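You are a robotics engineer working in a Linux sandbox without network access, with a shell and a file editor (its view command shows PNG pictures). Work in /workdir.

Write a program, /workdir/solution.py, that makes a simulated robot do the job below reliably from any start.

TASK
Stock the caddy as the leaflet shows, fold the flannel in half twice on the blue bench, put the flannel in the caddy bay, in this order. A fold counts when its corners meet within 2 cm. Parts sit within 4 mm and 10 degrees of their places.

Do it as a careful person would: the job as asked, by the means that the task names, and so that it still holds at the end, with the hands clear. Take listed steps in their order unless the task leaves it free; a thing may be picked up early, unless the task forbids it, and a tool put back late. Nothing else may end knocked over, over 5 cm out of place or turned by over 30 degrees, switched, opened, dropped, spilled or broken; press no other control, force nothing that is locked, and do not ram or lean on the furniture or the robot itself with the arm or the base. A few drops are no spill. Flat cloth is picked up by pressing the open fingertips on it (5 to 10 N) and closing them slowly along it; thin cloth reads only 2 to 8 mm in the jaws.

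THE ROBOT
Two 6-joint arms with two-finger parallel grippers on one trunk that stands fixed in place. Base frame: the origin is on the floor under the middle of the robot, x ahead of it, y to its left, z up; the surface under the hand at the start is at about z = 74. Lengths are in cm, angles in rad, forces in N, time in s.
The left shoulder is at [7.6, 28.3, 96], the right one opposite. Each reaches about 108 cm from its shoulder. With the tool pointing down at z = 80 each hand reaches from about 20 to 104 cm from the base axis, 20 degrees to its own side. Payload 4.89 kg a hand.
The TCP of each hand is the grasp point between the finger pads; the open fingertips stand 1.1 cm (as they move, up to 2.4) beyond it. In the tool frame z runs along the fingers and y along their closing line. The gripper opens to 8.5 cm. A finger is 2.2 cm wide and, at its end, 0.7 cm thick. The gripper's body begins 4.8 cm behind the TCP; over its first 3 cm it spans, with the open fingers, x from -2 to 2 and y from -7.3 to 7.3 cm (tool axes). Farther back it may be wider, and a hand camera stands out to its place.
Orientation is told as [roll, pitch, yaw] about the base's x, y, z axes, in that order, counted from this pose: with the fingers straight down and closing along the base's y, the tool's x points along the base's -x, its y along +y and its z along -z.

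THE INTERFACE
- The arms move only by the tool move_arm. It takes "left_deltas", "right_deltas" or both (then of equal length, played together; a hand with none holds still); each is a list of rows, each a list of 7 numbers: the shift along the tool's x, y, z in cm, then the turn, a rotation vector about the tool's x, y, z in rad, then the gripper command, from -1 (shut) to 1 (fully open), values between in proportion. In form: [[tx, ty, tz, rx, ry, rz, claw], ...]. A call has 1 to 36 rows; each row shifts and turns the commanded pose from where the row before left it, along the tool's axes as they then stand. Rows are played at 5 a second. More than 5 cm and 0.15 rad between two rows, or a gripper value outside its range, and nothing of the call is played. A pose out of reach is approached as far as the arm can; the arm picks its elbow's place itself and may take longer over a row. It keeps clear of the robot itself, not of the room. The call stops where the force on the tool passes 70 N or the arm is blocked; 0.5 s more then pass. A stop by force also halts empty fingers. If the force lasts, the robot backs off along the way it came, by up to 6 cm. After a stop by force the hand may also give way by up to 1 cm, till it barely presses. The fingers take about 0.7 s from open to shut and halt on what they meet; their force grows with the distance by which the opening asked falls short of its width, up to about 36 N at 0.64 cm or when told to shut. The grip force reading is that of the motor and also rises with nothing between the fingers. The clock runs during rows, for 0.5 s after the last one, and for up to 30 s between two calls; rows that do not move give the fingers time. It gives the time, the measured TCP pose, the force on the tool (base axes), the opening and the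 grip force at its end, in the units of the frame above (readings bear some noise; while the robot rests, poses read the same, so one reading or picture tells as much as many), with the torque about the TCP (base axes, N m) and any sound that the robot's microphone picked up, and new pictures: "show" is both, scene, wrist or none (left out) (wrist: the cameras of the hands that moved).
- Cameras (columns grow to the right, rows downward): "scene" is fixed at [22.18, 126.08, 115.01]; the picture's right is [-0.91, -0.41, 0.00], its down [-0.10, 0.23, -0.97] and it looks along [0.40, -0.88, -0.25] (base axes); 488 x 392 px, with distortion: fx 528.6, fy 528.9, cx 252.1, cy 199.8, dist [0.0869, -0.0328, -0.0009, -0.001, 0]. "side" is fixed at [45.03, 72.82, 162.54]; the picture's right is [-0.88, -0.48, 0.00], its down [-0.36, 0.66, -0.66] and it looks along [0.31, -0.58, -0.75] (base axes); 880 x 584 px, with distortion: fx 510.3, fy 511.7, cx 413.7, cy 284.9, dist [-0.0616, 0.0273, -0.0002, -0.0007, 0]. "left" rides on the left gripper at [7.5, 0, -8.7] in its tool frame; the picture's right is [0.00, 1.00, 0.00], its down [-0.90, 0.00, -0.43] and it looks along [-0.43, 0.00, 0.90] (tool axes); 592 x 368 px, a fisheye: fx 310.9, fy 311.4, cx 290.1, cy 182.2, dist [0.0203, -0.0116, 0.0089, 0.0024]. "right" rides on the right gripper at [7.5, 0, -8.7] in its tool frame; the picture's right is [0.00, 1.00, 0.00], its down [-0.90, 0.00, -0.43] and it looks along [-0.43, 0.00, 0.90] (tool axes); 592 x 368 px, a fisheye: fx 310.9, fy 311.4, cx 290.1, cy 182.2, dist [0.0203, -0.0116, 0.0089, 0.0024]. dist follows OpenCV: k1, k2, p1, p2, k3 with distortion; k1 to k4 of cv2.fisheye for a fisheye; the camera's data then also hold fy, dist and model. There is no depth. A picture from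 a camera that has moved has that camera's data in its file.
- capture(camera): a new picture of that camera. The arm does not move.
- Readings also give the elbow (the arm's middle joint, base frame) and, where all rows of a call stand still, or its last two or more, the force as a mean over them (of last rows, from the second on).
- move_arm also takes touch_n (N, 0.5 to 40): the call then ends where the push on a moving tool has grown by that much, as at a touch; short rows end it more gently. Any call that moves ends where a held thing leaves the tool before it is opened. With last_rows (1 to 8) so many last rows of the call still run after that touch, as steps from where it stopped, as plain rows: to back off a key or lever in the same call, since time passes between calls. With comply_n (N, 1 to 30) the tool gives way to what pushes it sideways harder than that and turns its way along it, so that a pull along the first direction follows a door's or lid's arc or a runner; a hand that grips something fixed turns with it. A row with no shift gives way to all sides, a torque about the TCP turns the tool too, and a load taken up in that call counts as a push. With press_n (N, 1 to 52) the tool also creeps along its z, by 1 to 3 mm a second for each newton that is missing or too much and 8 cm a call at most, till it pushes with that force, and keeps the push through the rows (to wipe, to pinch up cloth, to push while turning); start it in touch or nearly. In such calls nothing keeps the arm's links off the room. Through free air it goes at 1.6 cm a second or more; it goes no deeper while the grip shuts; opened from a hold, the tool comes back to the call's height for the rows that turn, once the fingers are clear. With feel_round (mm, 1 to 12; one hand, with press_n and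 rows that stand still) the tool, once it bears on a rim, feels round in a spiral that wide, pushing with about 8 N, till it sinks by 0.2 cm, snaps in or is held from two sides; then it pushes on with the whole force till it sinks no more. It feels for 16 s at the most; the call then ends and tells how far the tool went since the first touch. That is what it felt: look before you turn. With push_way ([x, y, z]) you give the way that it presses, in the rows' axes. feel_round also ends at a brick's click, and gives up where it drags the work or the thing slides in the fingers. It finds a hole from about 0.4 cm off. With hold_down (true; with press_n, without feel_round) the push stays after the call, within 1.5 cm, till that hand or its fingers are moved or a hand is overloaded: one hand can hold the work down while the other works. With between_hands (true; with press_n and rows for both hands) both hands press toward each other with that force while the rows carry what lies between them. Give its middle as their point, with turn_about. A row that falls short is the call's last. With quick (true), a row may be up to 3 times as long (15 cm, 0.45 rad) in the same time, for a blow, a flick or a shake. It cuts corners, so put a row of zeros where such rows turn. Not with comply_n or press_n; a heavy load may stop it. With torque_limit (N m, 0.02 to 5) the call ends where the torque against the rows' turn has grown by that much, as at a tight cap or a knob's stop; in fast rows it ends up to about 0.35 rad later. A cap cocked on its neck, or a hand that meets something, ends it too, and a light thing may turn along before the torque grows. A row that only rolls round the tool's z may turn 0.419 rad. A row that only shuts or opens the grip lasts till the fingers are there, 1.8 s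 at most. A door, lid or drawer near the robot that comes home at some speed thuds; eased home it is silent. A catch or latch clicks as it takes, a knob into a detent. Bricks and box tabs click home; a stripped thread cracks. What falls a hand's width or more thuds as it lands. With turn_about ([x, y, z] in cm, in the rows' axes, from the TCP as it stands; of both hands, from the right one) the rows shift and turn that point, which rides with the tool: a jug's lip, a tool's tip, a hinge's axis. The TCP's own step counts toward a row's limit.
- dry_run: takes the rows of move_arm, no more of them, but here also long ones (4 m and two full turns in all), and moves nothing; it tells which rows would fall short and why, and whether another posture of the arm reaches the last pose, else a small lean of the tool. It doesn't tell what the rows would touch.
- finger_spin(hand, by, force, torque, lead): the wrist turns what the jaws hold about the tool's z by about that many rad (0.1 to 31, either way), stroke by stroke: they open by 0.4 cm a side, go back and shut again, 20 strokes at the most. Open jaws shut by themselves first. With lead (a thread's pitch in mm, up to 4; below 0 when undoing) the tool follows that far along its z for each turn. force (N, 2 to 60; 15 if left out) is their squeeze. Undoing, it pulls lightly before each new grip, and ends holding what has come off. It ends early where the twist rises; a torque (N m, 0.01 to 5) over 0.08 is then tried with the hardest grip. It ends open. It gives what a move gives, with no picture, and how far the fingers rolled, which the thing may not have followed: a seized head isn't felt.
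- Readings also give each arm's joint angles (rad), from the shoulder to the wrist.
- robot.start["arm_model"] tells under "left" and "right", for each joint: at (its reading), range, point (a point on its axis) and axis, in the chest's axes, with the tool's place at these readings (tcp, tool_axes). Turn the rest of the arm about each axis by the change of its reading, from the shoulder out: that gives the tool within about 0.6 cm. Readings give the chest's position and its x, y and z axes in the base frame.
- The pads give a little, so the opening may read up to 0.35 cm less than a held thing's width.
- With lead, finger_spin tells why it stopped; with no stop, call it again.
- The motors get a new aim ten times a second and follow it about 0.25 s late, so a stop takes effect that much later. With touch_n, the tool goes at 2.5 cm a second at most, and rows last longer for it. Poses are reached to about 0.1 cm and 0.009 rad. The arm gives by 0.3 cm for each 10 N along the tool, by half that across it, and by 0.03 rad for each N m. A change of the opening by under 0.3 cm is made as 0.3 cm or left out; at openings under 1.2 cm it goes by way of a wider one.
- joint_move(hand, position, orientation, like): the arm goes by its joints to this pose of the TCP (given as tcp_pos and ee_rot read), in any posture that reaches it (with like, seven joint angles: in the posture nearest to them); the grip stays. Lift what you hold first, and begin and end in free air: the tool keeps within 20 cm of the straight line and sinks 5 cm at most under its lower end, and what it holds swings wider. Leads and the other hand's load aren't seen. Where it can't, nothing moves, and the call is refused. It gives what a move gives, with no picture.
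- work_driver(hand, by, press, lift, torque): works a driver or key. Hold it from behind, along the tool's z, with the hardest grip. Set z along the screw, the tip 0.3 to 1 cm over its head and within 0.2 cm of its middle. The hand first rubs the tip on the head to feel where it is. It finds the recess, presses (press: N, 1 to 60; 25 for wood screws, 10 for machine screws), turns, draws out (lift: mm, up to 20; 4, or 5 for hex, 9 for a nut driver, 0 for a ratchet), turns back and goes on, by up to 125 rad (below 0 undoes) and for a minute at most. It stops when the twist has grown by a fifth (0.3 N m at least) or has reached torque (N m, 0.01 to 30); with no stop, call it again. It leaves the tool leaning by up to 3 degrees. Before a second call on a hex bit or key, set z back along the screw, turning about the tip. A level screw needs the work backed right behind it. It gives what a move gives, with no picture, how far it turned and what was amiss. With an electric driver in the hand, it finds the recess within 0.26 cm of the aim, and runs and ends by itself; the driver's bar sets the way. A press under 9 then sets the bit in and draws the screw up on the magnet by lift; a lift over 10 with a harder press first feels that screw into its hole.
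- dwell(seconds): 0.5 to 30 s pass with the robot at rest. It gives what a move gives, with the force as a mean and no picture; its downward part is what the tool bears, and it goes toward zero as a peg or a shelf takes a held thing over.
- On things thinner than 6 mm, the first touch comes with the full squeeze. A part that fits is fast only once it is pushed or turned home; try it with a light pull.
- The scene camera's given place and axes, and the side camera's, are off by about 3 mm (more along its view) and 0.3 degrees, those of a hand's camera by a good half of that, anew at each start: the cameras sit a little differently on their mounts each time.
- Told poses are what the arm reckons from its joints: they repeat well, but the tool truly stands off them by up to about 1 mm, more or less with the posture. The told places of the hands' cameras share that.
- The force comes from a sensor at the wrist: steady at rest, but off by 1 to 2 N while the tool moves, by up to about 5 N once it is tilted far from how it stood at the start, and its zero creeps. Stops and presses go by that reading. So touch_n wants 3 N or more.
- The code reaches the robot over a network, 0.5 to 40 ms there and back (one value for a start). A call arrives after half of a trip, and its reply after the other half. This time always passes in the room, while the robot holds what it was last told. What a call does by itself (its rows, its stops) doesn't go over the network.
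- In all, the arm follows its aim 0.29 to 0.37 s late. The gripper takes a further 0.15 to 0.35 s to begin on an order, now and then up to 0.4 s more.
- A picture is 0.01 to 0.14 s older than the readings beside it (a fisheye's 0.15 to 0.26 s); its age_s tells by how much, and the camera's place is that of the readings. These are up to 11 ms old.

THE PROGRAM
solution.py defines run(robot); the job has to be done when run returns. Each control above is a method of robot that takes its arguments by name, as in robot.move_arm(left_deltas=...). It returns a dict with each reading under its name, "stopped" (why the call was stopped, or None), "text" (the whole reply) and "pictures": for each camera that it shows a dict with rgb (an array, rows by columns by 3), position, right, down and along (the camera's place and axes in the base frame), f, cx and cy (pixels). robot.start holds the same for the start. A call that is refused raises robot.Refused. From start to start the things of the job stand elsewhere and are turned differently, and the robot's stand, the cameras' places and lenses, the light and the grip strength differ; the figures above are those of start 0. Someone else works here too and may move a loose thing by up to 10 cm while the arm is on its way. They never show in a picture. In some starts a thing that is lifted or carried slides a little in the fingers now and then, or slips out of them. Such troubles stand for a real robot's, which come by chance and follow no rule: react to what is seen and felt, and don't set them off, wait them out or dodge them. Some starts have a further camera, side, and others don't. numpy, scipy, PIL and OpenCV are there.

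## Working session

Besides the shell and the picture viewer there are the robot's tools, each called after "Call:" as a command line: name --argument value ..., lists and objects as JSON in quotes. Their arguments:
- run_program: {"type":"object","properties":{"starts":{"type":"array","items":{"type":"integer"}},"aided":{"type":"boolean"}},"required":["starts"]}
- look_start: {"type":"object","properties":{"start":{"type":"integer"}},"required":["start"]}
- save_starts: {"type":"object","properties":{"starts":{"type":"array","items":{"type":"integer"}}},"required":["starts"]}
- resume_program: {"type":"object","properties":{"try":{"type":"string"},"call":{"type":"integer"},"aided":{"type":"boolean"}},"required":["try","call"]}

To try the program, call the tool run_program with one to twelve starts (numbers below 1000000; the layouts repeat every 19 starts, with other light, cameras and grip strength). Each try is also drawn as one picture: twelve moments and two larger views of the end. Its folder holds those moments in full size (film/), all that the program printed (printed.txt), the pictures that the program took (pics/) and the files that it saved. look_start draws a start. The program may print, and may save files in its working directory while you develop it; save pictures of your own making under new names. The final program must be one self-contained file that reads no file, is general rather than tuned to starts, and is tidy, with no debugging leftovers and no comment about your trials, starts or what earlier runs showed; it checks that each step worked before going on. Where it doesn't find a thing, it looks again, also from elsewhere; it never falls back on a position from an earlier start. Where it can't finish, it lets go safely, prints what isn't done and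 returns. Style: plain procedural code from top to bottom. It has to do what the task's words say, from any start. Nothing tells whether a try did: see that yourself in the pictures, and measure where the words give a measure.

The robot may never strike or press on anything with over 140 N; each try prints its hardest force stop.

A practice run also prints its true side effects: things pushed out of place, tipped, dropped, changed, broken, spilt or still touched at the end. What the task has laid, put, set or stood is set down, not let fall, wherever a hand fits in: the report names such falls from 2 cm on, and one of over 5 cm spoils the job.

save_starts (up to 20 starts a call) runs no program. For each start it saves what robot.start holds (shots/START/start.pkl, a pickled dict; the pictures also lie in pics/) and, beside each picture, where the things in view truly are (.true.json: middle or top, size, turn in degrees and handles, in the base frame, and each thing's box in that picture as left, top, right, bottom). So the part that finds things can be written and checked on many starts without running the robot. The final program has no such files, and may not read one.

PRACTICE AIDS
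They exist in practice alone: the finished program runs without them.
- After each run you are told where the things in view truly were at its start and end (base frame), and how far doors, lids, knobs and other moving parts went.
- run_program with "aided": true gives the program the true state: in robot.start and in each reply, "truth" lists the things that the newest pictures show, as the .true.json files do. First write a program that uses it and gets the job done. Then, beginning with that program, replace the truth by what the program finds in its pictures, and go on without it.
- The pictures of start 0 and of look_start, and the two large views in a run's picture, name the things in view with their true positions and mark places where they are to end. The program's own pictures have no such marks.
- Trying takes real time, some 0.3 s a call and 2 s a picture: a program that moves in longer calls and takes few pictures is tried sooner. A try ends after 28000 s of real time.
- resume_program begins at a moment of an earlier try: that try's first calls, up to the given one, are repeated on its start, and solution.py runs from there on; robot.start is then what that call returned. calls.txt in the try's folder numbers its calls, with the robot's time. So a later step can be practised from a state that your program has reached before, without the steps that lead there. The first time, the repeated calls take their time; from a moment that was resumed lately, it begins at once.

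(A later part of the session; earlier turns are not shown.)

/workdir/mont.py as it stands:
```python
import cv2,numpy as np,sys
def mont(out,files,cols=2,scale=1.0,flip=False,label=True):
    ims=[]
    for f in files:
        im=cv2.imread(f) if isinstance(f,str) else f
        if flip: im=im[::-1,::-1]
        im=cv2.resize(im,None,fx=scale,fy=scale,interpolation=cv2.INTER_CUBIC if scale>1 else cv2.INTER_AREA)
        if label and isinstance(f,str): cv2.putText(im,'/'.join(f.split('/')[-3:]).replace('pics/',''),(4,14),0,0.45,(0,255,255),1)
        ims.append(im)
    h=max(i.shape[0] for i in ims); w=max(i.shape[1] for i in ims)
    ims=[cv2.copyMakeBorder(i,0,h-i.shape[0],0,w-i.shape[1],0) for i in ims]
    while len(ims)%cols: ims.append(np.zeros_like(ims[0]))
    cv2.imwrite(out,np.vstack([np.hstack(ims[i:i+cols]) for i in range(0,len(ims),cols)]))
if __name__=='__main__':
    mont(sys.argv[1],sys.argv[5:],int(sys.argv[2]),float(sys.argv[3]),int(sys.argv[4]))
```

```bash
cd /workdir && cat src/b_caddy.py src/c_parts.py src/d_stock.py; cat show.py
```

```text
# ---------------------------------------------------------------- finding the caddy

# The caddy's own frame: x from the pockets toward the bay, origin in its middle.
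CADDY_SIZE = np.array([30.5, 22.5])
DECK = 2.3
BAY_MIDDLE = np.array([3.8, 0.0])
POCKETS = {"jar": ((-11.52, 7.77), (4.6,)), "brush": ((-9.71, -1.1), (2.84, 9.3)),
           "eraser": ((-13.51, -1.1), (2.25, 5.03)),
           "white dauber": ((-13.41, -8.57), (1.72,)), "red dauber": ((-9.61, -8.57), (1.72,))}


def from_caddy(caddy, points):
    """Base-frame places of points on the deck; caddy is (x, y, yaw, deck height)."""
    points = np.asarray(points, float)
    xy = caddy[:2] + points[..., :1] * heading(caddy[2]) + points[..., 1:2] * across(heading(caddy[2]))
    return np.concatenate([xy, np.full(xy.shape[:-1] + (1,), caddy[3])], -1)


def caddy_clouds():
    """Convex point sets that cover the caddy and what stands in its pockets."""
    boxes = (box_points((-15.3, 15.3), (-11.3, 11.3), (-DECK, 0.7)), box_points((-14.7, -8.3), (-9.8, 10.0), (0.0, 3.9)))
    return [from_caddy(state["caddy"], box[:, :2]) + box[:, 2:] * UP for box in boxes]


def rim_points(names):
    """Points on the pockets' rims, with the direction from the pocket onto the deck."""
    points, normals = [], []
    for name in names:
        middle, size = POCKETS[name]
        if len(size) == 1:
            for angle in np.linspace(0, 2 * math.pi, int(12 + 8 * size[0]), endpoint=False):
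                normals.append(heading(angle))
                points.append(middle + heading(angle) * size[0] / 2)
            continue
        for normal in np.array([[1, 0], [-1, 0], [0, 1], [0, -1]]):
            half = abs(across(normal) @ size) / 2 - 0.3
            for offset in np.linspace(-half, half, int(4 + 4 * half)):
                normals.append(normal)
                points.append(middle + normal * size / 2 + across(normal) * offset)
    return np.array(points), np.array(normals, float)


def rim_sightings(view, caddy, names, span):
    """Where the picture steps from dark pocket to light deck, within `span` of each rim point."""
    points, normals = rim_points(names)
    offsets = np.arange(-span - 0.1, span + 0.11, 0.02)
    pixels = project(view, from_caddy(caddy, points[:, None] + normals[:, None] * offsets[:, None]))
    profile = sample(view["colour"][..., 0], pixels)
    slope = ndimage.gaussian_filter1d(profile, 2.5, axis=1, order=1, mode="nearest")[:, 5:-5] / 0.02
    best = slope.argmax(1)
    rows = np.arange(len(best))
    warmth = sample(view["red"] - view["blue"], pixels[rows, np.minimum(best + 17, len(offsets) - 1)])
    visible = sample(view["seen"], pixels).min(1) > 0.5
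    good = visible & (slope[rows, best] > 0.8) & (best > 0) & (best < slope.shape[1] - 1) & (abs(warmth - 1.0) < 0.45)
    return points[good], normals[good], pixels[rows, best + 5][good]


def fit_caddy(views, caddy, names, calibrate=False, spans=(0.7, 0.35, 0.25)):
    """Fits the caddy to its pockets' rims, and with `calibrate` the right camera's mount and the deck height too.

    Gives the caddy, the mount and how many rim points a picture agrees on.
    """
    mount = state["mount"]["right"]

    def unpack(values):
        return (values[:4], values[4:]) if calibrate else (np.r_[values, caddy[3]], mount)

    def misfit(values):
        pose, trial = unpack(values)
        turn = np.array([heading(pose[2]), across(heading(pose[2]))]).T
        errors = [(((on_level(mounted(view, trial), pixels, pose[3])[:, :2] - pose[:2]) @ turn - points) * normals).sum(1)
                  for view, (points, normals, pixels) in zip(views, sightings)]
        prior = np.r_[trial[:3] / 0.2, trial[3:] / 0.003, (pose[3] - BENCH_Z - DECK) / 0.05] * 0.12
        return np.concatenate(errors + [prior])

    agreeing = 0
    for span in spans:
        sightings = [rim_sightings(mounted(view, mount), caddy, names, span) for view in views]
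        start = np.r_[caddy, mount] if calibrate else caddy[:3]
        fit = least_squares(misfit, start, loss="cauchy", f_scale=span / 4, x_scale="jac")
        caddy, mount = unpack(fit.x)
        agreeing = (np.abs(fit.fun[:-7]) < 0.08).sum() / len(views)
    return caddy, mount, agreeing


def spot_caddy(views):
    """Rough pose of the caddy from its outline and its pockets, or None."""
    evidence = 0
    for view in views:
        wood = (abs(view["red"] - 0.53) < 0.13) & (abs(view["blue"] + 0.55) < 0.17)
        evidence = evidence + to_map(view, (2.0 * wood - 1) * view["seen"], BENCH_Z + DECK)
    evidence = np.pad(np.clip(evidence, -1, 1).astype(np.float32), 88)[::2, ::2]
    grid = 2 * CELL * np.stack(np.mgrid[-44:45, -44:45], -1)
    best = (0.45, None)
    for yaw in np.radians(np.arange(-180, 180, 3)):
        local = grid @ np.array([heading(yaw), across(heading(yaw))]).T
        beyond = (np.abs(local) - CADDY_SIZE / 2).max(-1)
        template = np.where(beyond < 0, 1.0, np.where(beyond < 2, -1.0, 0.0))
        for middle, size in POCKETS.values():
            gap = np.abs(local - middle)
            template[np.hypot(*gap.T).T < size[0] / 2 if len(size) == 1 else (gap < np.array(size) / 2).all(-1)] = -3.0
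        score = cv2.matchTemplate(evidence, template.astype(np.float32), cv2.TM_CCORR) / np.abs(template).sum()
        if score.max() > best[0]:
            cell = np.array(np.unravel_index(score.argmax(), score.shape))
            best = (score.max(), np.r_[MAP_ORIGIN + 2 * CELL * cell, yaw, BENCH_Z + DECK])
    return best[1]


# ---------------------------------------------------------------- finding the parts

def rings(*levels):
    return np.array([[*radius * heading(angle), z] for radius, z in levels
                     for angle in np.linspace(0, 2 * math.pi, 24, endpoint=False)])


def slab(length, width, low, high, bevel=0.0):
    sizes = np.array([length, width, high - low]) / 2
    cuts = [sizes - bevel * (1 - axis) for axis in np.eye(3)]
    return np.vstack([box_points(*[(-half, half) for half in cut]) for cut in cuts]) + UP * (low + high) / 2


# Ranges of log red/green, log blue/green and log brightness, relative to the bench.
COLOURS = {"gold": ((0.2, 0.56), (-3.0, -0.75), (-1.2, 2.0)), "label": ((0.12, 0.6), (-0.48, -0.15), (-2.5, 0.7)),
           "wood": ((0.24, 0.46), (-0.6, -0.33), (-1.6, 0.5)), "bristle": ((0.13, 0.4), (-0.39, -0.15), (-3.0, -0.3)),
           "rubber": ((0.17, 0.33), (-0.6, -0.39), (-0.9, 1.2)), "white": ((0.11, 0.27), (-0.35, -0.17), (-0.2, 1.3)),
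           "red": ((0.62, 2.0), (-0.56, -0.05), (-1.8, 0.3)), "flannel": ((0.56, 1.3), (-2.5, -0.68), (-3.0, 1.0))}
HANDLE = ("wood", rings((0.75, -2.95), (0.75, 1.45)))
HEAD = rings((1.2, 1.45), (1.2, 2.45), (0.7, 2.95))
UPRIGHT = np.eye(3)
UPSIDE_DOWN = spin([math.pi, 0, 0])
ON_SIDE = spin([math.pi / 2, 0, 0])
ON_END = spin([0, math.pi / 2, 0])
LYING = spin([0, math.pi / 2 - 0.1, 0])

# Convex pieces about the middle of the upright part, the telling colour first, and the ways that it can rest.
PARTS = {
    "jar": ([("gold", rings((2.2, 1.2), (2.2, 2.3))), ("label", rings((2.15, -2.3), (2.15, 1.2)))],
            [UPRIGHT, ON_END, UPSIDE_DOWN]),
    "brush": ([("bristle", slab(8.2, 2.3, -0.2, 1.9, 0.1)), ("wood", slab(9.0, 2.6, -1.9, -0.2, 0.25))],
              [UPRIGHT, ON_SIDE, UPSIDE_DOWN, ON_END]),
    "eraser": ([("rubber", slab(4.8, 2.0, -1.7, 1.7, 0.05))], [UPRIGHT, ON_SIDE, ON_END]),
    "white dauber": ([("white", HEAD), HANDLE], [UPRIGHT, LYING, UPSIDE_DOWN]),
    "red dauber": ([("red", HEAD), HANDLE], [UPRIGHT, LYING, UPSIDE_DOWN])}
ROUND = ("jar", "white dauber", "red dauber")


def coloured(view, name):
    ranges = zip((view["red"], view["blue"], view["light"]), COLOURS[name])
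    return np.all([(low < value) & (value < high) for value, (low, high) in ranges], 0) & view["seen"]


def clouds_of(name, middle, axes):
    return [middle + points @ axes.T for _, points in PARTS[name][0]]


def half_height(name, axes):
    """From the part's middle down to its lowest point."""
    return -np.vstack(clouds_of(name, 0, axes))[:, 2].min()


def evidence_for(view, name):
    """Images of what is not bench, of the part's telling colour, and of where each of the two can be trusted."""
    if name not in view:
        warm = view["colour"][..., 0] - view["colour"][..., 2]
        solid = np.clip(warm / np.maximum(cv2.dilate(warm, disc(3)), 0.3 * np.exp(view["light"]) + 0.05), 0, 1)
        solid[view["red"] - view["blue"] > 0.6] = np.maximum(solid, 0.6)[view["red"] - view["blue"] > 0.6]
        own = [coloured(view, colour) for colour, _ in PARTS[name][0]]
        foreign = ((solid > 0.6) & ~np.any(own, 0)).astype(np.uint8)
        foreign = cv2.dilate(cv2.morphologyEx(foreign, cv2.MORPH_OPEN, disc(2)), disc(2)) > 0
        view[name] = (solid, cv2.GaussianBlur(own[0].astype(np.float32), (0, 0), 1), view["seen"] & ~foreign, view["seen"])
    return view[name]


def coverage(view, cloud, pixels, softness):
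    corners = cv2.convexHull(project(view, cloud).astype(np.float32))[:, 0]
    sides = np.roll(corners, -1, 0) - corners
    normals = sides[:, ::-1] * [1, -1] / (np.linalg.norm(sides, axis=1, keepdims=True) + 1e-6)
    beyond = (pixels @ normals.T - (corners * normals).sum(1)).max(1)
    return 0.5 - 0.5 * np.tanh(beyond / softness)


def fit_part(view, name, pose_of, values, prior=None, rounds=2, steps=8):
    """Tunes the values behind pose_of(values) = (middle, axes) to the picture. Gives them and the match, up to 1."""
    solid, telling, trusted, seen = evidence_for(view, name)

    def drawn(trial):
        clouds = clouds_of(name, *pose_of(trial))
        covers = [coverage(view, cloud, pixels, 0.9 + 0.4 * stride) for cloud in clouds]
        nearest = np.argmin([np.linalg.norm(cloud.mean(0) - view["position"]) for cloud in clouds])
        return np.max(covers, 0), covers[0] * (1 - covers[nearest]) if nearest else covers[0]

    def misfit(trial):
        whole, key = drawn(trial)
        errors = np.r_[(whole - solid[cells]) * trusted[cells], 0.4 * (key - telling[cells]) * seen[cells]]
        return errors if prior is None else np.r_[errors, prior(trial)]

    values = np.array(values, float)
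    for _ in range(rounds):
        near = hull_mask(view, clouds_of(name, *pose_of(values)), 10)
        stride = 1 + int(math.sqrt(near.sum() / 2500))
        cells = tuple(stride * index for index in np.nonzero(near[::stride, ::stride]))
        pixels = np.stack(cells[::-1], 1).astype(np.float32)
        if len(pixels) < 50:
            return values, 0.0
        for _ in range(steps):
            errors = misfit(values)
            slopes = np.array([(misfit(values + nudge) - errors) / 0.01 for nudge in 0.01 * np.eye(len(values))])
            change = np.linalg.solve(slopes @ slopes.T + np.eye(len(values)), -slopes @ errors)
            values += np.clip(change, -0.5, 0.5)
            if np.abs(change).max() < 0.005:
                break
    whole, key = drawn(values)
    rim = ndimage.binary_dilation(hull_mask(view, clouds_of(name, *pose_of(values))), iterations=6)[cells] * seen[cells]
    shape = np.abs(whole - solid[cells]) * trusted[cells] + whole * ~trusted[cells]
    wrong = (shape * rim).sum() / (whole.sum() + 1) + 0.5 * (np.abs(key - telling[cells]) * rim).sum() / (key.sum() + 0.2 * whole.sum() + 1)
    return values, 1 - wrong - 0.5 * (whole * ~seen[cells]).sum() / (whole.sum() + 1)


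def fit_resting(view, name, rest, xy, yaw, **options):
    height = BENCH_Z + half_height(name, rest)

    def pose_of(values):
        return at_height(values, height), spin(values[2] / 3 * UP) @ rest

    values, match = fit_part(view, name, pose_of, [*xy, 3 * yaw], prior=lambda trial: [trial[2] - 3 * yaw], **options)
    middle, axes = pose_of(values)
    return {"name": name, "middle": middle, "axes": axes, "rest": rest, "yaw": values[2] / 3, "match": match}


def spot_part(view, name, allowed):
    """The best match of the part resting on the bench within the map `allowed`, or None."""
    pieces, rests = PARTS[name]
    labels, count = ndimage.label(cv2.morphologyEx(coloured(view, pieces[0][0]).astype(np.uint8), cv2.MORPH_OPEN, disc(1)))
    guesses = []
    for label in range(1, count + 1):
        pixels = np.argwhere(labels == label)[:, ::-1]
        points = on_level(view, pixels, BENCH_Z + 3)
        area = len(pixels) * (np.linalg.norm(points.mean(0) - view["position"]) / view["focal"][0]) ** 2
        if not 1.2 < area < 50 or map_value(allowed, points.mean(0)[None])[0] < 0.5:
            continue
        for rest in rests:
            key = rest @ pieces[0][1].mean(0)
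            seat = on_level(view, pixels.mean(0), BENCH_Z + half_height(name, rest) + key[2])
            turns = 1 if name in ROUND and abs(rest[2, 2]) > 0.9 else 6 if name == "eraser" or abs(rest[2, 2]) > 0.9 else 12
            for yaw in np.arange(turns) * math.pi / 6:
                guesses.append(fit_resting(view, name, rest, (seat - spin(yaw * UP) @ key)[:2], yaw, rounds=1, steps=0))
    guesses.sort(key=lambda part: -part["match"])
    short = [part for rest in rests for part in [guess for guess in guesses if guess["rest"] is rest][:3]]
    fits = [fit_resting(view, name, part["rest"], part["middle"][:2], part["yaw"]) for part in short]
    best = max(fits, key=lambda part: part["match"] + 0.04 * (part["rest"] is UPRIGHT), default=None)
    return best if best and best["match"] > 0.0 else None


# ---------------------------------------------------------------- looking round

def survey():
    """Pictures of the whole bench from both hands. Keeps the maps of its top and of its bare part."""
    views = []
    for x, y, z in ((56.0, 27.0, 126.0), (72.0, 21.0, 120.0)):
        travel({hand: route(hand, *camera_pose([x, y * SIDE[hand], z]), BENCH_Z + 16, OPEN) for hand in HANDS}, step=4.8, rest=1)
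        views += [look(hand) for hand in HANDS]
    state["bare"] = bare_bench(views)
    state["top"] = filled_hull(largest(state["bare"]))
    if state["top"].sum() * CELL ** 2 < 2000:
        raise Trouble("the blue bench is not in sight")
    return views


def view_from_above(hand, xy, distance, yaw=None):
    """A picture with the fingers pointing at this place on the bench from that far."""
    away = outward(hand, xy)
    for lean in (0.0, 0.15, 0.3, 0.45, 0.6, 0.75):
        axes = tool_axes(bearing(away) if yaw is None else yaw, lean * away)
        position = at_height(xy, BENCH_Z) - distance * axes[:, 2]
        if spare_reach(hand, position, axes) > 1:
            travel({hand: route(hand, position, axes, min(position[2], BENCH_Z + 16), OPEN)}, step=4.8, rest=1)
            return look(hand)
    raise Trouble("a place on the bench is out of reach")


def nearer_hand(xy):
    """The right hand where it reaches well, since it serves the caddy; else the hand that is nearer."""
    spare = {hand: spare_reach(hand, at_height(xy, BENCH_Z + 14), tool_axes()) for hand in HANDS}
    return "right" if spare["right"] > min(2.0, spare["left"]) else "left"


def measure_caddy(views):
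< truncated 36 characters >es the right camera on its pockets by turning the hand above them."""
    caddy = spot_caddy(views)
    if caddy is None:
        raise Trouble("the caddy is not in sight")
    park("left")
    close = []
    for turn, lean, height in ((-1.3, 0.0, 9.0), (0.0, 0.0, 19.0), (0.0, 0.0, 9.0), (1.55, 0.0, 9.0)):
        yaw = wrap(caddy[2] + turn, 2 * math.pi)
        position = from_caddy(caddy, (-11.5, 0.0)) + at_height(2.5 * heading(yaw), height)
        if spare_reach("right", position, tool_axes(yaw)) > 0:
            travel({"right": route("right", position, tool_axes(yaw), position[2], OPEN)}, step=4.8, rest=3)
            close.append(look("right"))
    caddy = fit_caddy(close, caddy, POCKETS, spans=(1.0, 0.6))[0]
    caddy, mount, agreeing = fit_caddy(close, caddy, POCKETS, calibrate=True)
    log("caddy", caddy, mount * [1, 1, 1, 57, 57, 57], agreeing, state["T"].get("caddy bay"))  #DEV
    if agreeing < 60:
        raise Trouble("the caddy's pockets are not clear in the pictures")
    state["caddy"], state["mount"]["right"] = caddy, mount


def caddy_map(margin):
    local = (MAP_XY - state["caddy"][:2]) @ np.array([heading(state["caddy"][2]), across(heading(state["caddy"][2]))]).T
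    return (np.abs(local) < CADDY_SIZE / 2 + margin).all(-1)


def spot_parts(views, names):
    """Notes where the pictures show these parts on the bench."""
    allowed = cv2.dilate(state["top"].astype(np.uint8), disc(8)) > 0
    for name in names:
        found = [part for part in (spot_part(view, name, allowed & ~caddy_map(0.0)) for view in views) if part]
        state["spotted"][name] = [part["middle"][:2] for part in sorted(found, key=lambda part: -part["match"])]
        log("spotted", name, [(p["middle"], round(p["match"], 2)) for p in found])  #DEV


def find_part(name):
    """Looks closely at the part where it was last seen, else seeks it anew. Gives the hand, the part and the picture."""
    allowed = (cv2.dilate(state["top"].astype(np.uint8), disc(8)) > 0) & ~caddy_map(0.0)
    for _ in range(3):
        while state["spotted"][name]:
            xy = state["spotted"][name].pop(0)
            hand = nearer_hand(xy)
            park(OTHER[hand])
            view = view_from_above(hand, xy, 16.0)
            part = spot_part(view, name, allowed)
            log("close", name, part and (part["middle"], round(part["match"], 2), part["rest"][2]))  #DEV
            if part and part["match"] > 0.4:
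                state["spotted"][name] = [part["middle"][:2]]
                if np.linalg.norm(part["middle"][:2] - xy) < 3:
                    return hand, part, view
        spot_parts(survey(), [name])
    raise Trouble(f"the {name} is not in sight")


# ---------------------------------------------------------------- handling the parts

# How far below the top the fingertips take an upright part, and the widths that the jaws meet along its x and y.
GRIPS = {"jar": (2.0, 4.4, 4.4), "brush": (1.1, None, 2.3), "eraser": (1.2, 4.8, 2.0),
         "white dauber": (2.0, 2.4, 2.4), "red dauber": (2.0, 2.4, 2.4)}
CARRY = 8.0


def clearance(view, part, points):
    """The least room round these points, from what the picture shows besides the part and the bench."""
    key = ("room", part["name"])
    if key not in view:
        pixels = np.stack(np.mgrid[:view["rgb"].shape[0], :view["rgb"].shape[1]][::-1], -1)
        beyond = map_value(depth_inside(state["top"]), on_level(view, pixels, BENCH_Z)) < 0.7
        free = view["bench"] | beyond | ~view["seen"] | hull_mask(view, clouds_of(part["name"], part["middle"], part["axes"]), 5)
        free = cv2.morphologyEx(free.astype(np.uint8), cv2.MORPH_CLOSE, disc(2)) > 0
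        view[key] = ndimage.distance_transform_edt(free) - ndimage.distance_transform_edt(~free)
    room = sample(view[key], project(view, points), 50.0)
    return (room * np.linalg.norm(points - view["position"], axis=1) / view["focal"][0]).min()


def upright_grips(part):
    """Ways to take an upright part from above, as (yaw of the tool, width, fit for the caddy)."""
    _, lengthwise, crosswise = GRIPS[part["name"]]
    if part["name"] in ROUND:
        return [(yaw, crosswise, True) for yaw in np.radians(np.arange(-120, 121, 15))]
    grips = [(wrap(part["yaw"] + turn), crosswise, lengthwise is None) for turn in (0, math.pi)]
    return grips + [(wrap(part["yaw"] + turn), lengthwise, True) for turn in (-math.pi / 2, math.pi / 2) if lengthwise]


def grip_pose(part, axes, width, depth):
    top = part["middle"] + UP * half_height(part["name"], part["axes"])
    return top - UP * depth - axes[:, 2] * tip_length(width)


def choose_grip(hand, part, view):
    """The grip with the most room for the fingers, as (yaw, lean, width, spare opening, fit for the caddy)."""
    best = (-math.inf, None)
    for yaw, width, final in upright_grips(part):
        along = heading(yaw) * np.sign(heading(yaw) @ outward(hand, part["middle"]))
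        for lean, spare in ((lean, spare) for lean in (0.0, 0.15, 0.3, 0.45) for spare in (2.0, 1.2)):
            axes = tool_axes(yaw, lean * along)
            position = grip_pose(part, axes, width, GRIPS[part["name"]][0])
            if min(spare_reach(hand, position + UP * rise, axes) for rise in (0, CARRY)) < 0.3:
                continue
            half = (width + spare) / 2
            fingers = box_points((-1.1, 0, 1.1), (-half - 0.9, -half, half, half + 0.9), (2.3, 1.0))
            room = min(clearance(view, part, position + fingers @ axes.T), 0.5)
            handy = final and hand == "right" and lean == 0
            score = 3 * room + 1.2 * handy + 0.2 * spare - 3 * lean - 0.15 * abs(yaw - 0.2) + 0.5 * (final and not handy) * (width < 3)
            if score > best[0]:
                best = (score, (yaw, lean * along, width, spare, handy))
    log("grip", best)  #DEV
    if best[1] is None:
        raise Trouble(f"the {part['name']} is out of reach")
    return best[1]


def pick_part(hand, part, grip):
    """Takes the part and lifts it. Gives how it sits in the hand."""
    name, (yaw, lean, width, spare, _) = part["name"], grip
    depth = GRIPS[name][0]
    axes = tool_axes(yaw, lean)
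    above = grip_pose(part, axes, width, depth) + UP * (depth + 3.5)
    travel({hand: route(hand, above, axes, BENCH_Z + 12, OPEN)}, rest=2)
    seen = fit_resting(look(hand), name, part["rest"], part["middle"][:2], part["yaw"], rounds=3)
    log("pregrasp", name, seen["middle"], round(seen["yaw"], 3), round(seen["match"], 2), "first", part["middle"], round(part["yaw"], 3))  #DEV
    if seen["match"] < 0.35 or np.linalg.norm(seen["middle"] - part["middle"]) > 1.0:
        raise Trouble(f"the {name} is not where it was")
    if name not in ROUND:
        axes = tool_axes(yaw + seen["yaw"] - part["yaw"], lean)
    position = grip_pose(seen, axes, width, depth)
    move(hand, position + UP * (depth + 1.0), axes, width + spare, rest=1)
    if not move(hand, position, axes, step=0.5, touch_n=6.0):
        move(hand, above)
        raise Trouble(f"the fingers met something beside the {name}")
    settle(hand, position, axes)
    position, axes = state["pose"][hand]
    play({hand: [(position, axes, opened) for opened in (width + spare / 2, width + 0.1, width - 0.4, 0.0, 0.0)]})
    offset = axes.T @ (seen["middle"] - position) * [1, 0, 1]
    tilt = math.atan2(-axes[2, 0], -axes[2, 2])
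    held = {"name": name, "width": opening(hand), "middle": offset, "lean": tilt,
            "turn": round(wrap(seen["yaw"] - yaw) / (math.pi / 2)) * math.pi / 2}
    if abs(opening(hand) - width + 0.1) > 0.5:
        move(hand, width=width + spare)
        move(hand, above)
        raise Trouble(f"the grip on the {name} failed")
    look(hand)  #DEV
    move(hand, position + UP * CARRY, step=2.5, rest=1)
    log("held", held)  #DEV
    look(hand)  #DEV
    return held


def carrying_pose(held, foot, yaw):
    """The tool's pose that stands the held part upright on the point `foot`."""
    axes = spin(yaw * UP) @ spin([0, held["lean"], 0]) @ DOWN
    return foot + UP * half_height(held["name"], UPRIGHT) - axes @ held["middle"], axes


def check_held(hand, held):
    if abs(opening(hand) - held["width"]) > 0.5:
        raise Trouble(f"the {held['name']} slipped out of the fingers")


def let_go(hand, held, spare):
    position, axes = state["pose"][hand]
    play({hand: [(position, axes, held["width"] + share * spare) for share in (0.5, 1.0, 1.0)]})
    move(hand, position + UP * 3.5, step=1.2)


def free_spot():
    """A bare place on the bench that both hands reach."""
    room = np.minimum(depth_inside(state["bare"] & state["top"] & ~caddy_map(1.0)), 10.0)
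    far = np.max([np.linalg.norm(MAP_XY - shoulder(hand)[:2], axis=-1) for hand in HANDS], 0)
    score = room - 0.05 * far - 5 * np.maximum(far - 87, 0)
    return MAP_XY[np.unravel_index(score.argmax(), score.shape)]


def set_down(hand, held, xy):
    """Stands the held part on the bench, turned as the caddy wants it."""
    yaw = wrap(state["caddy"][2] + math.pi / 2 - held["turn"] - yaw_and_lean(axes_of(hand))[0], math.pi) + yaw_and_lean(axes_of(hand))[0]
    yaw = 0.0 if held["name"] in ROUND else wrap(yaw, math.pi) if abs(yaw) > 2.0 else yaw
    position, axes = carrying_pose(held, at_height(xy, BENCH_Z), yaw)
    state["spotted"][held["name"]] = [xy]
    travel({hand: [(position + UP * CARRY, axes), (position + UP * 1.2,)]}, step=3.0, rest=1)
    check_held(hand, held)
    look(hand)  #DEV
    move(hand, position - UP * 0.5, axes, step=0.25, touch_n=3.0)
    log("set down at", place_of(hand) - position)  #DEV
    let_go(hand, held, 2.0)


def insert(held, empty):
    """Sets the held part into its pocket."""
    name, caddy = held["name"], state["caddy"]
    turn = 0.0 if name in ROUND else wrap(math.pi / 2 - held["turn"] - 0.1, math.pi) + 0.1
    if abs(turn) > 1 and yaw_and_lean(axes_of("right"))[0] < caddy[2]:
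        turn = -abs(turn)
    position, axes = carrying_pose(held, from_caddy(caddy, POCKETS[name][0]), caddy[2] + turn)
    watch = position + at_height(4.5 * heading(caddy[2] + turn), 5.5)
    travel({"right": [(at_height(watch, max(watch[2], place_of("right")[2])), axes), (watch,)]}, step=3.0, rest=3)
    check_held("right", held)
    view = look("right")
    view["seen"] &= ~hull_mask(view, clouds_of(name, place_of("right") + axes @ held["middle"], spin((caddy[2] + turn + held["turn"]) * UP)), 12)
    caddy, _, agreeing = fit_caddy([view], caddy, empty)
    log("caddy again", caddy - state["caddy"], agreeing)  #DEV
    if agreeing < 15:
        raise Trouble("the caddy is not where it was")
    position, axes = carrying_pose(held, from_caddy(caddy, POCKETS[name][0]), caddy[2] + turn)
    travel({"right": [(position + UP * 5.5, axes), (position + UP * 0.6,)]}, step=2.0, rest=1)
    look("right")  #DEV
    offsets = [np.zeros(2)] + [radius * heading(angle) for radius, count in ((0.16, 6), (0.32, 12))
                               for angle in np.linspace(0, 2 * math.pi, count, endpoint=False)]
    for offset in offsets:
        aim = position + at_height(offset, 0.0)
        move("right", aim + UP * 0.4, axes, step=0.5)
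        settle("right", aim + UP * 0.4, axes)
        move("right", aim - UP * 2.4, axes, step=0.2, touch_n=4.0)
        sunk = position[2] - place_of("right")[2]
        log("insert", name, offset, "sunk", round(sunk, 2))  #DEV
        check_held("right", held)
        if sunk > 1.0:
            let_go("right", held, 0.9)
            look("right")  #DEV
            return
    raise Trouble(f"the {name} does not go into its pocket")


def stock(name, empty):
    for _ in range(6):
        try:
            hand, part, view = find_part(name)
            grip = choose_grip(hand, part, view)
            held = pick_part(hand, part, grip)
            if not grip[-1]:
                set_down(hand, held, free_spot())
                continue
            insert(held, empty)
            return
        except Trouble as trouble:
            log("TROUBLE", trouble)  #DEV
            print(trouble)
            look(hand); state["robot"].capture(camera="scene")  #DEV
            move(hand, at_height(place_of(hand), BENCH_Z + 16))
    raise Trouble(f"the {name} is not in the caddy")


def stock_caddy():
    views = survey()
    measure_caddy(views)
    state["spotted"] = {}
    spot_parts(views, PARTS)
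    names = list(PARTS)
    for index, name in enumerate(names):
        stock(name, names[index:])


import cv2,glob,sys,os
from mont import mont
d=sys.argv[1] if len(sys.argv)>1 and sys.argv[1]!='-' else sorted(glob.glob('runs/*'))[-1]
fs=sorted(glob.glob(d+'/pics/*.png'))
sel=sys.argv[2] if len(sys.argv)>2 else ':'
fs=eval('fs[%s]'%sel) if ':' in sel else [fs[int(i)] for i in sel.split(',')]
def im(f):
    i=cv2.imread(f)
    i=cv2.resize(i[110:420,150:650],(592,368)) if 'side' in f else cv2.resize(i[60:300,60:446],(592,368)) if 'scene' in f else i
    i=cv2.convertScaleAbs(i,alpha=1.25); cv2.putText(i,os.path.basename(f)[:-4],(4,16),0,0.55,(0,255,255),1); return i
mont('v/a.png',[im(f) for f in fs],int(sys.argv[3]) if len(sys.argv)>3 else 3,float(sys.argv[4]) if len(sys.argv)>4 else 0.75)
```

```bash
cd /workdir && ls runs | tail -20; ls runs/011_start3 | head -30; awk '/STOCKED/{f=1} f' runs/011_start3/log.txt | cut -c1-230 | head -70
```

```text
003_start8
003_start9
004_start5
005_start0
005_start1
005_start5
005_start7
006_start0
007_start0
008_start0
009_start0
010_start0
011_start0
011_start1
011_start10
011_start12
011_start2
011_start3
011_start4
011_start5
calls.txt
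film
film.png
log.txt
pics
printed.txt
solution.py
v0002.pkl
v0003.pkl
v0005.pkl
v0006.pkl
v0009.pkl
v0011.pkl
v0013.pkl
v0015.pkl
v0018.pkl
v0020.pkl
v0024.pkl
v0026.pkl
v0028.pkl
v0034.pkl
v0036.pkl
v0044.pkl
v0046.pkl
v0048.pkl
v0050.pkl
v0057.pkl
v0060.pkl
v0062.pkl
v0070.pkl
[332|238|474] STOCKED
[336|239|477]    mv left [ 63.47  27.01 117.3 ] err [-0.03  0.01  0.  ] 0.005 ypl [0. 0. 0.] F [-0.3, 0.2, 0.2] w 8.53 0.1   
[336|239|477]    mv right [ 63.46 -26.94 117.2 ] err [-0.04  0.06 -0.1 ] 0.007 ypl [ 0.   -0.   -0.01] F [0.1, -0.1, -0.1] w 8.53 0.1   
[336|240|479]    look left
[336|241|480]    look right
[338|242|482]    mv left [ 79.43  20.86 111.33] err [-0.07 -0.14  0.03] 0.006 ypl [-0.01 -0.   -0.  ] F [-0.1, -0.3, 0.7] w 8.53 0.0   
[338|242|482]    mv right [ 79.53 -21.05 111.3 ] err [ 0.03 -0.05  0.  ] 0.007 ypl [-0.01  0.   -0.  ] F [-0.7, 0.0, 0.0] w 8.53 0.0   
[338|243|483]    look left
[338|244|484]    look right
[338|244|486] place [79.  2.] 3.75 19.75 94.86832980505137
[341|245|490]    mv left [ 88.18  31.55 108.72] err [ 0.04  0.06 -0.  ] 0.005 ypl [ 0.    0.1  -0.01] F [0.1, 0.3, 0.5] w 8.53 0.1   
[341|245|490]    mv right [ 82.67   3.92 107.1 ] err [-0.04  0.02  0.18] 0.004 ypl [0.   0.26 0.15] F [-0.4, 0.5, -0.5] w 8.53 0.0   
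[341|246|491]    look left
[341|247|492]    look right
[341|247|493] FT overview [[104.7, 25.0, 75.9], [98.3, 17.6, 74.1], [93.8, 11.4, 78.2], [89.0, 27.5, 74.1]] open 0.26 top 80.6 sides [16.    9.95  8.69 17.29]
[341|247|493] choices []
[341|247|493] CHOICE None False area 245.8721514532117
[343|248|497]    mv left [92.74 12.13 90.51] err [-0.86  3.32  3.14] 0.044 ypl [-0.25  0.14 -0.05] F [0.6, -0.1, 0.7] w 4.53 0.0   
[343|249|498]    look left
[345|250|501]    mv left [92.75 12.15 90.51] err [ 1.15  2.18 13.11] 0.109 ypl [-0.25  0.14 -0.05] F [0.4, 0.4, 0.3] w 3.05 0.1   
[353|251|510]    mv left [92.75 12.15 90.51] err [ 0.81  1.54 10.53] 0.077 ypl [-0.25  0.14 -0.05] F [0.3, 0.3, 0.4] w 3.05 0.2  {'touch_n': 4.0} 
[353|251|510] TROUBLE the fingers met something beside the flannel
[354|252|511]    mv left [92.8  12.14 90.49] err [-0.02  0.01 -0.03] 0.009 ypl [-0.25  0.12 -0.05] F [0.3, 0.6, 0.3] w 3.05 0.1   
[354|252|511]    mv right [ 82.67   3.91 107.08] err [-0.12 -0.08 -0.04] 0.060 ypl [0.   0.26 0.15] F [-0.6, 1.0, -0.2] w 8.53 0.0   
[356|253|515]    mv left [92.79 12.16 90.5 ] err [-0.01  0.02  0.01] 0.007 ypl [-0.25  0.12 -0.04] F [-0.1, 0.4, 0.5] w 8.53 0.0   
[356|253|515]    mv right [ 82.67   3.92 107.08] err [0.   0.01 0.  ] 0.000 ypl [0.   0.26 0.15] F [-0.3, 1.0, -0.2] w 8.53 0.0   
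[360|254|522]    mv left [ 48.16  38.21 104.05] err [0.16 0.21 0.05] 0.007 ypl [-0.   -0.   -0.01] F [-0.4, -0.3, -0.2] w 8.53 0.0   
[360|254|522]    mv right [ 48.11 -37.96 103.81] err [ 0.11  0.04 -0.19] 0.003 ypl [0. 0. 0.] F [-0.1, 0.0, 0.1] w 8.53 0.1   
[364|255|529]    mv left [ 88.61  30.16 108.63] err [-0.05 -0.11 -0.09] 0.007 ypl [ 0.    0.09 -0.01] F [0.3, 0.0, 0.1] w 8.53 0.1   
[364|255|529]    mv right [ 83.08   2.69 107.03] err [-0.08 -0.07  0.11] 0.003 ypl [0.   0.26 0.14] F [-0.6, 0.8, -0.2] w 8.53 0.1   
[364|256|530]    look left
[364|257|531]    look right
[364|257|532] FT overview [[104.7, 25.0, 75.9], [98.3, 17.6, 74.1], [93.8, 11.4, 78.2], [89.0, 27.5, 74.1]] open 0.26 top 80.6 sides [16.    9.95  8.69 17.29]
[364|257|532] choices []
[364|257|532] CHOICE None False area 243.06925507830238
[367|258|537]    mv left [92.62 11.25 89.45] err [-0.44  2.27  2.07] 0.032 ypl [-0.29  0.13 -0.04] F [0.2, -0.1, 0.3] w 4.53 0.1   
[367|259|538]    look left
[370|260|542]    mv left [92.58 11.1  88.98] err [ 1.36  0.89 11.58] 0.135 ypl [-0.29  0.12 -0.05] F [-0.1, 0.2, 0.5] w 3.05 0.1   
[375|261|548]    mv left [92.58 11.1  88.97] err [ 1.09  0.71 10.69] 0.108 ypl [-0.29  0.12 -0.05] F [0.3, 0.2, 0.4] w 3.05 0.1  {'touch_n': 4.0} 
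[375|261|548] TROUBLE the fingers met something beside the flannel
[376|262|550]    mv left [92.58 11.09 88.95] err [-0.02  0.   -0.02] 0.006 ypl [-0.29  0.12 -0.04] F [0.0, 0.4, 0.4] w 3.05 0.0   
[376|262|550]    mv right [ 83.17   2.76 106.97] err [-0.08 -0.03 -0.1 ] 0.070 ypl [0.   0.25 0.14] F [-0.5, 0.8, -0.3] w 8.53 0.0   
[379|263|554]    mv left [92.58 11.09 88.93] err [ 0.    0.   -0.02] 0.000 ypl [-0.29  0.12 -0.04] F [0.1, 0.5, 0.3] w 8.53 0.0   
[379|263|554]    mv right [ 83.1    2.72 107.03] err [-0.07 -0.04  0.06] 0.000 ypl [0.   0.25 0.14] F [-0.1, 1.0, -0.4] w 8.53 0.2   
[382|264|557]    mv left [ 48.17  38.13 104.21] err [0.17 0.13 0.21] 0.006 ypl [-0. -0. -0.] F [-0.4, -0.4, -0.3] w 8.53 0.0   
[382|264|557]    mv right [ 47.96 -37.97 104.11] err [-0.04  0.03  0.11] 0.005 ypl [ 0. -0. -0.] F [-0.1, 0.1, -0.3] w 8.53 0.0   
[386|265|559]    mv left [ 88.63  30.36 108.7 ] err [ 0.02 -0.01 -0.02] 0.007 ypl [-0.    0.1  -0.01] F [0.1, 0.1, 0.3] w 8.53 0.2   
[386|265|559]    mv right [ 83.18   2.72 106.91] err [ 0.07 -0.14 -0.01] 0.004 ypl [-0.    0.26  0.15] F [-0.5, 0.7, -0.1] w 8.53 0.1   
[386|266|560]    look left
[386|267|561]    look right
[386|267|561] FT overview [[104.7, 25.0, 75.9], [98.3, 17.6, 74.1], [93.8, 11.4, 78.2], [89.0, 27.5, 74.1]] open 0.26 top 80.6 sides [16.    9.95  8.69 17.29]
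[386|267|561] choices []
[386|267|561] CHOICE None False area 246.46850423444994
[388|268|563]    mv left [92.76 11.07 89.51] err [-0.48  2.14  2.14] 0.036 ypl [-0.3   0.14 -0.05] F [0.1, 0.8, 0.0] w 4.53 0.0   
[388|269|564]    look left
[391|270|565]    mv left [92.68 11.04 89.39] err [ 1.19  0.82 11.99] 0.110 ypl [-0.3   0.14 -0.06] F [0.5, 0.5, 0.4] w 3.05 0.1   
[399|271|570]    mv left [92.69 11.04 89.09] err [ 0.92  0.63 10.26] 0.082 ypl [-0.3   0.14 -0.05] F [0.5, 0.7, 0.4] w 3.05 0.0  {'touch_n': 4.0} 
[399|271|570] TROUBLE the fingers met something beside the flannel
[400|272|571]    mv left [92.7  11.04 89.13] err [-0.06  0.03  0.03] 0.032 ypl [-0.3   0.14 -0.05] F [0.5, 0.0, 0.1] w 3.05 0.0 stopped in row 1 (left hand): the arm was blocked (arm near the other arm); the commanded pose is now 
[400|272|571]    mv right [ 83.17   2.71 106.92] err [-0.15 -0.1  -0.05] 0.080 ypl [-0.    0.26  0.15] F [0.0, 0.3, -0.2] w 8.53 0.1 stopped in row 1 (left hand): the arm was blocked (arm near the other arm); the commanded pose is
[402|273|572]    mv left [92.69 11.06 89.11] err [-0.01  0.02 -0.02] 0.000 ypl [-0.3   0.14 -0.05] F [0.4, 0.3, 0.3] w 8.47 0.1   
[402|273|572]    mv right [ 83.16   2.72 106.92] err [-0.01  0.01  0.  ] 0.000 ypl [-0.    0.26  0.15] F [-0.2, 0.7, -0.2] w 8.53 0.0   
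[405|274|574]    mv left [ 48.07  38.06 104.03] err [0.07 0.06 0.03] 0.004 ypl [ 0. -0.  0.] F [-0.1, -0.3, -0.1] w 8.47 0.1   
[405|274|574]    mv right [ 47.92 -37.96 104.07] err [-0.08  0.04  0.07] 0.003 ypl [ 0. -0. -0.] F [-0.1, 0.3, -0.2] w 8.53 0.0   
[410|275|576]    mv left [ 88.54  30.19 108.82] err [-0.12 -0.18  0.1 ] 0.004 ypl [-0.    0.1  -0.01] F [0.3, 0.3, 0.1] w 8.47 0.0   
[410|275|576]    mv right [ 83.37   2.73 106.89] err [ 0.21 -0.13 -0.03] 0.007 ypl [-0.01  0.26  0.14] F [-0.6, 1.0, -0.5] w 8.53 0.0   
[410|276|577]    look left
[410|277|578]    look right
[410|277|579] FT overview [[104.7, 25.0, 75.9], [98.3, 17.6, 74.1], [93.8, 11.4, 78.2], [89.0, 27.5, 74.1]] open 0.26 top 80.6 sides [16.    9.95  8.69 17.29]
[410|277|579] choices []
```

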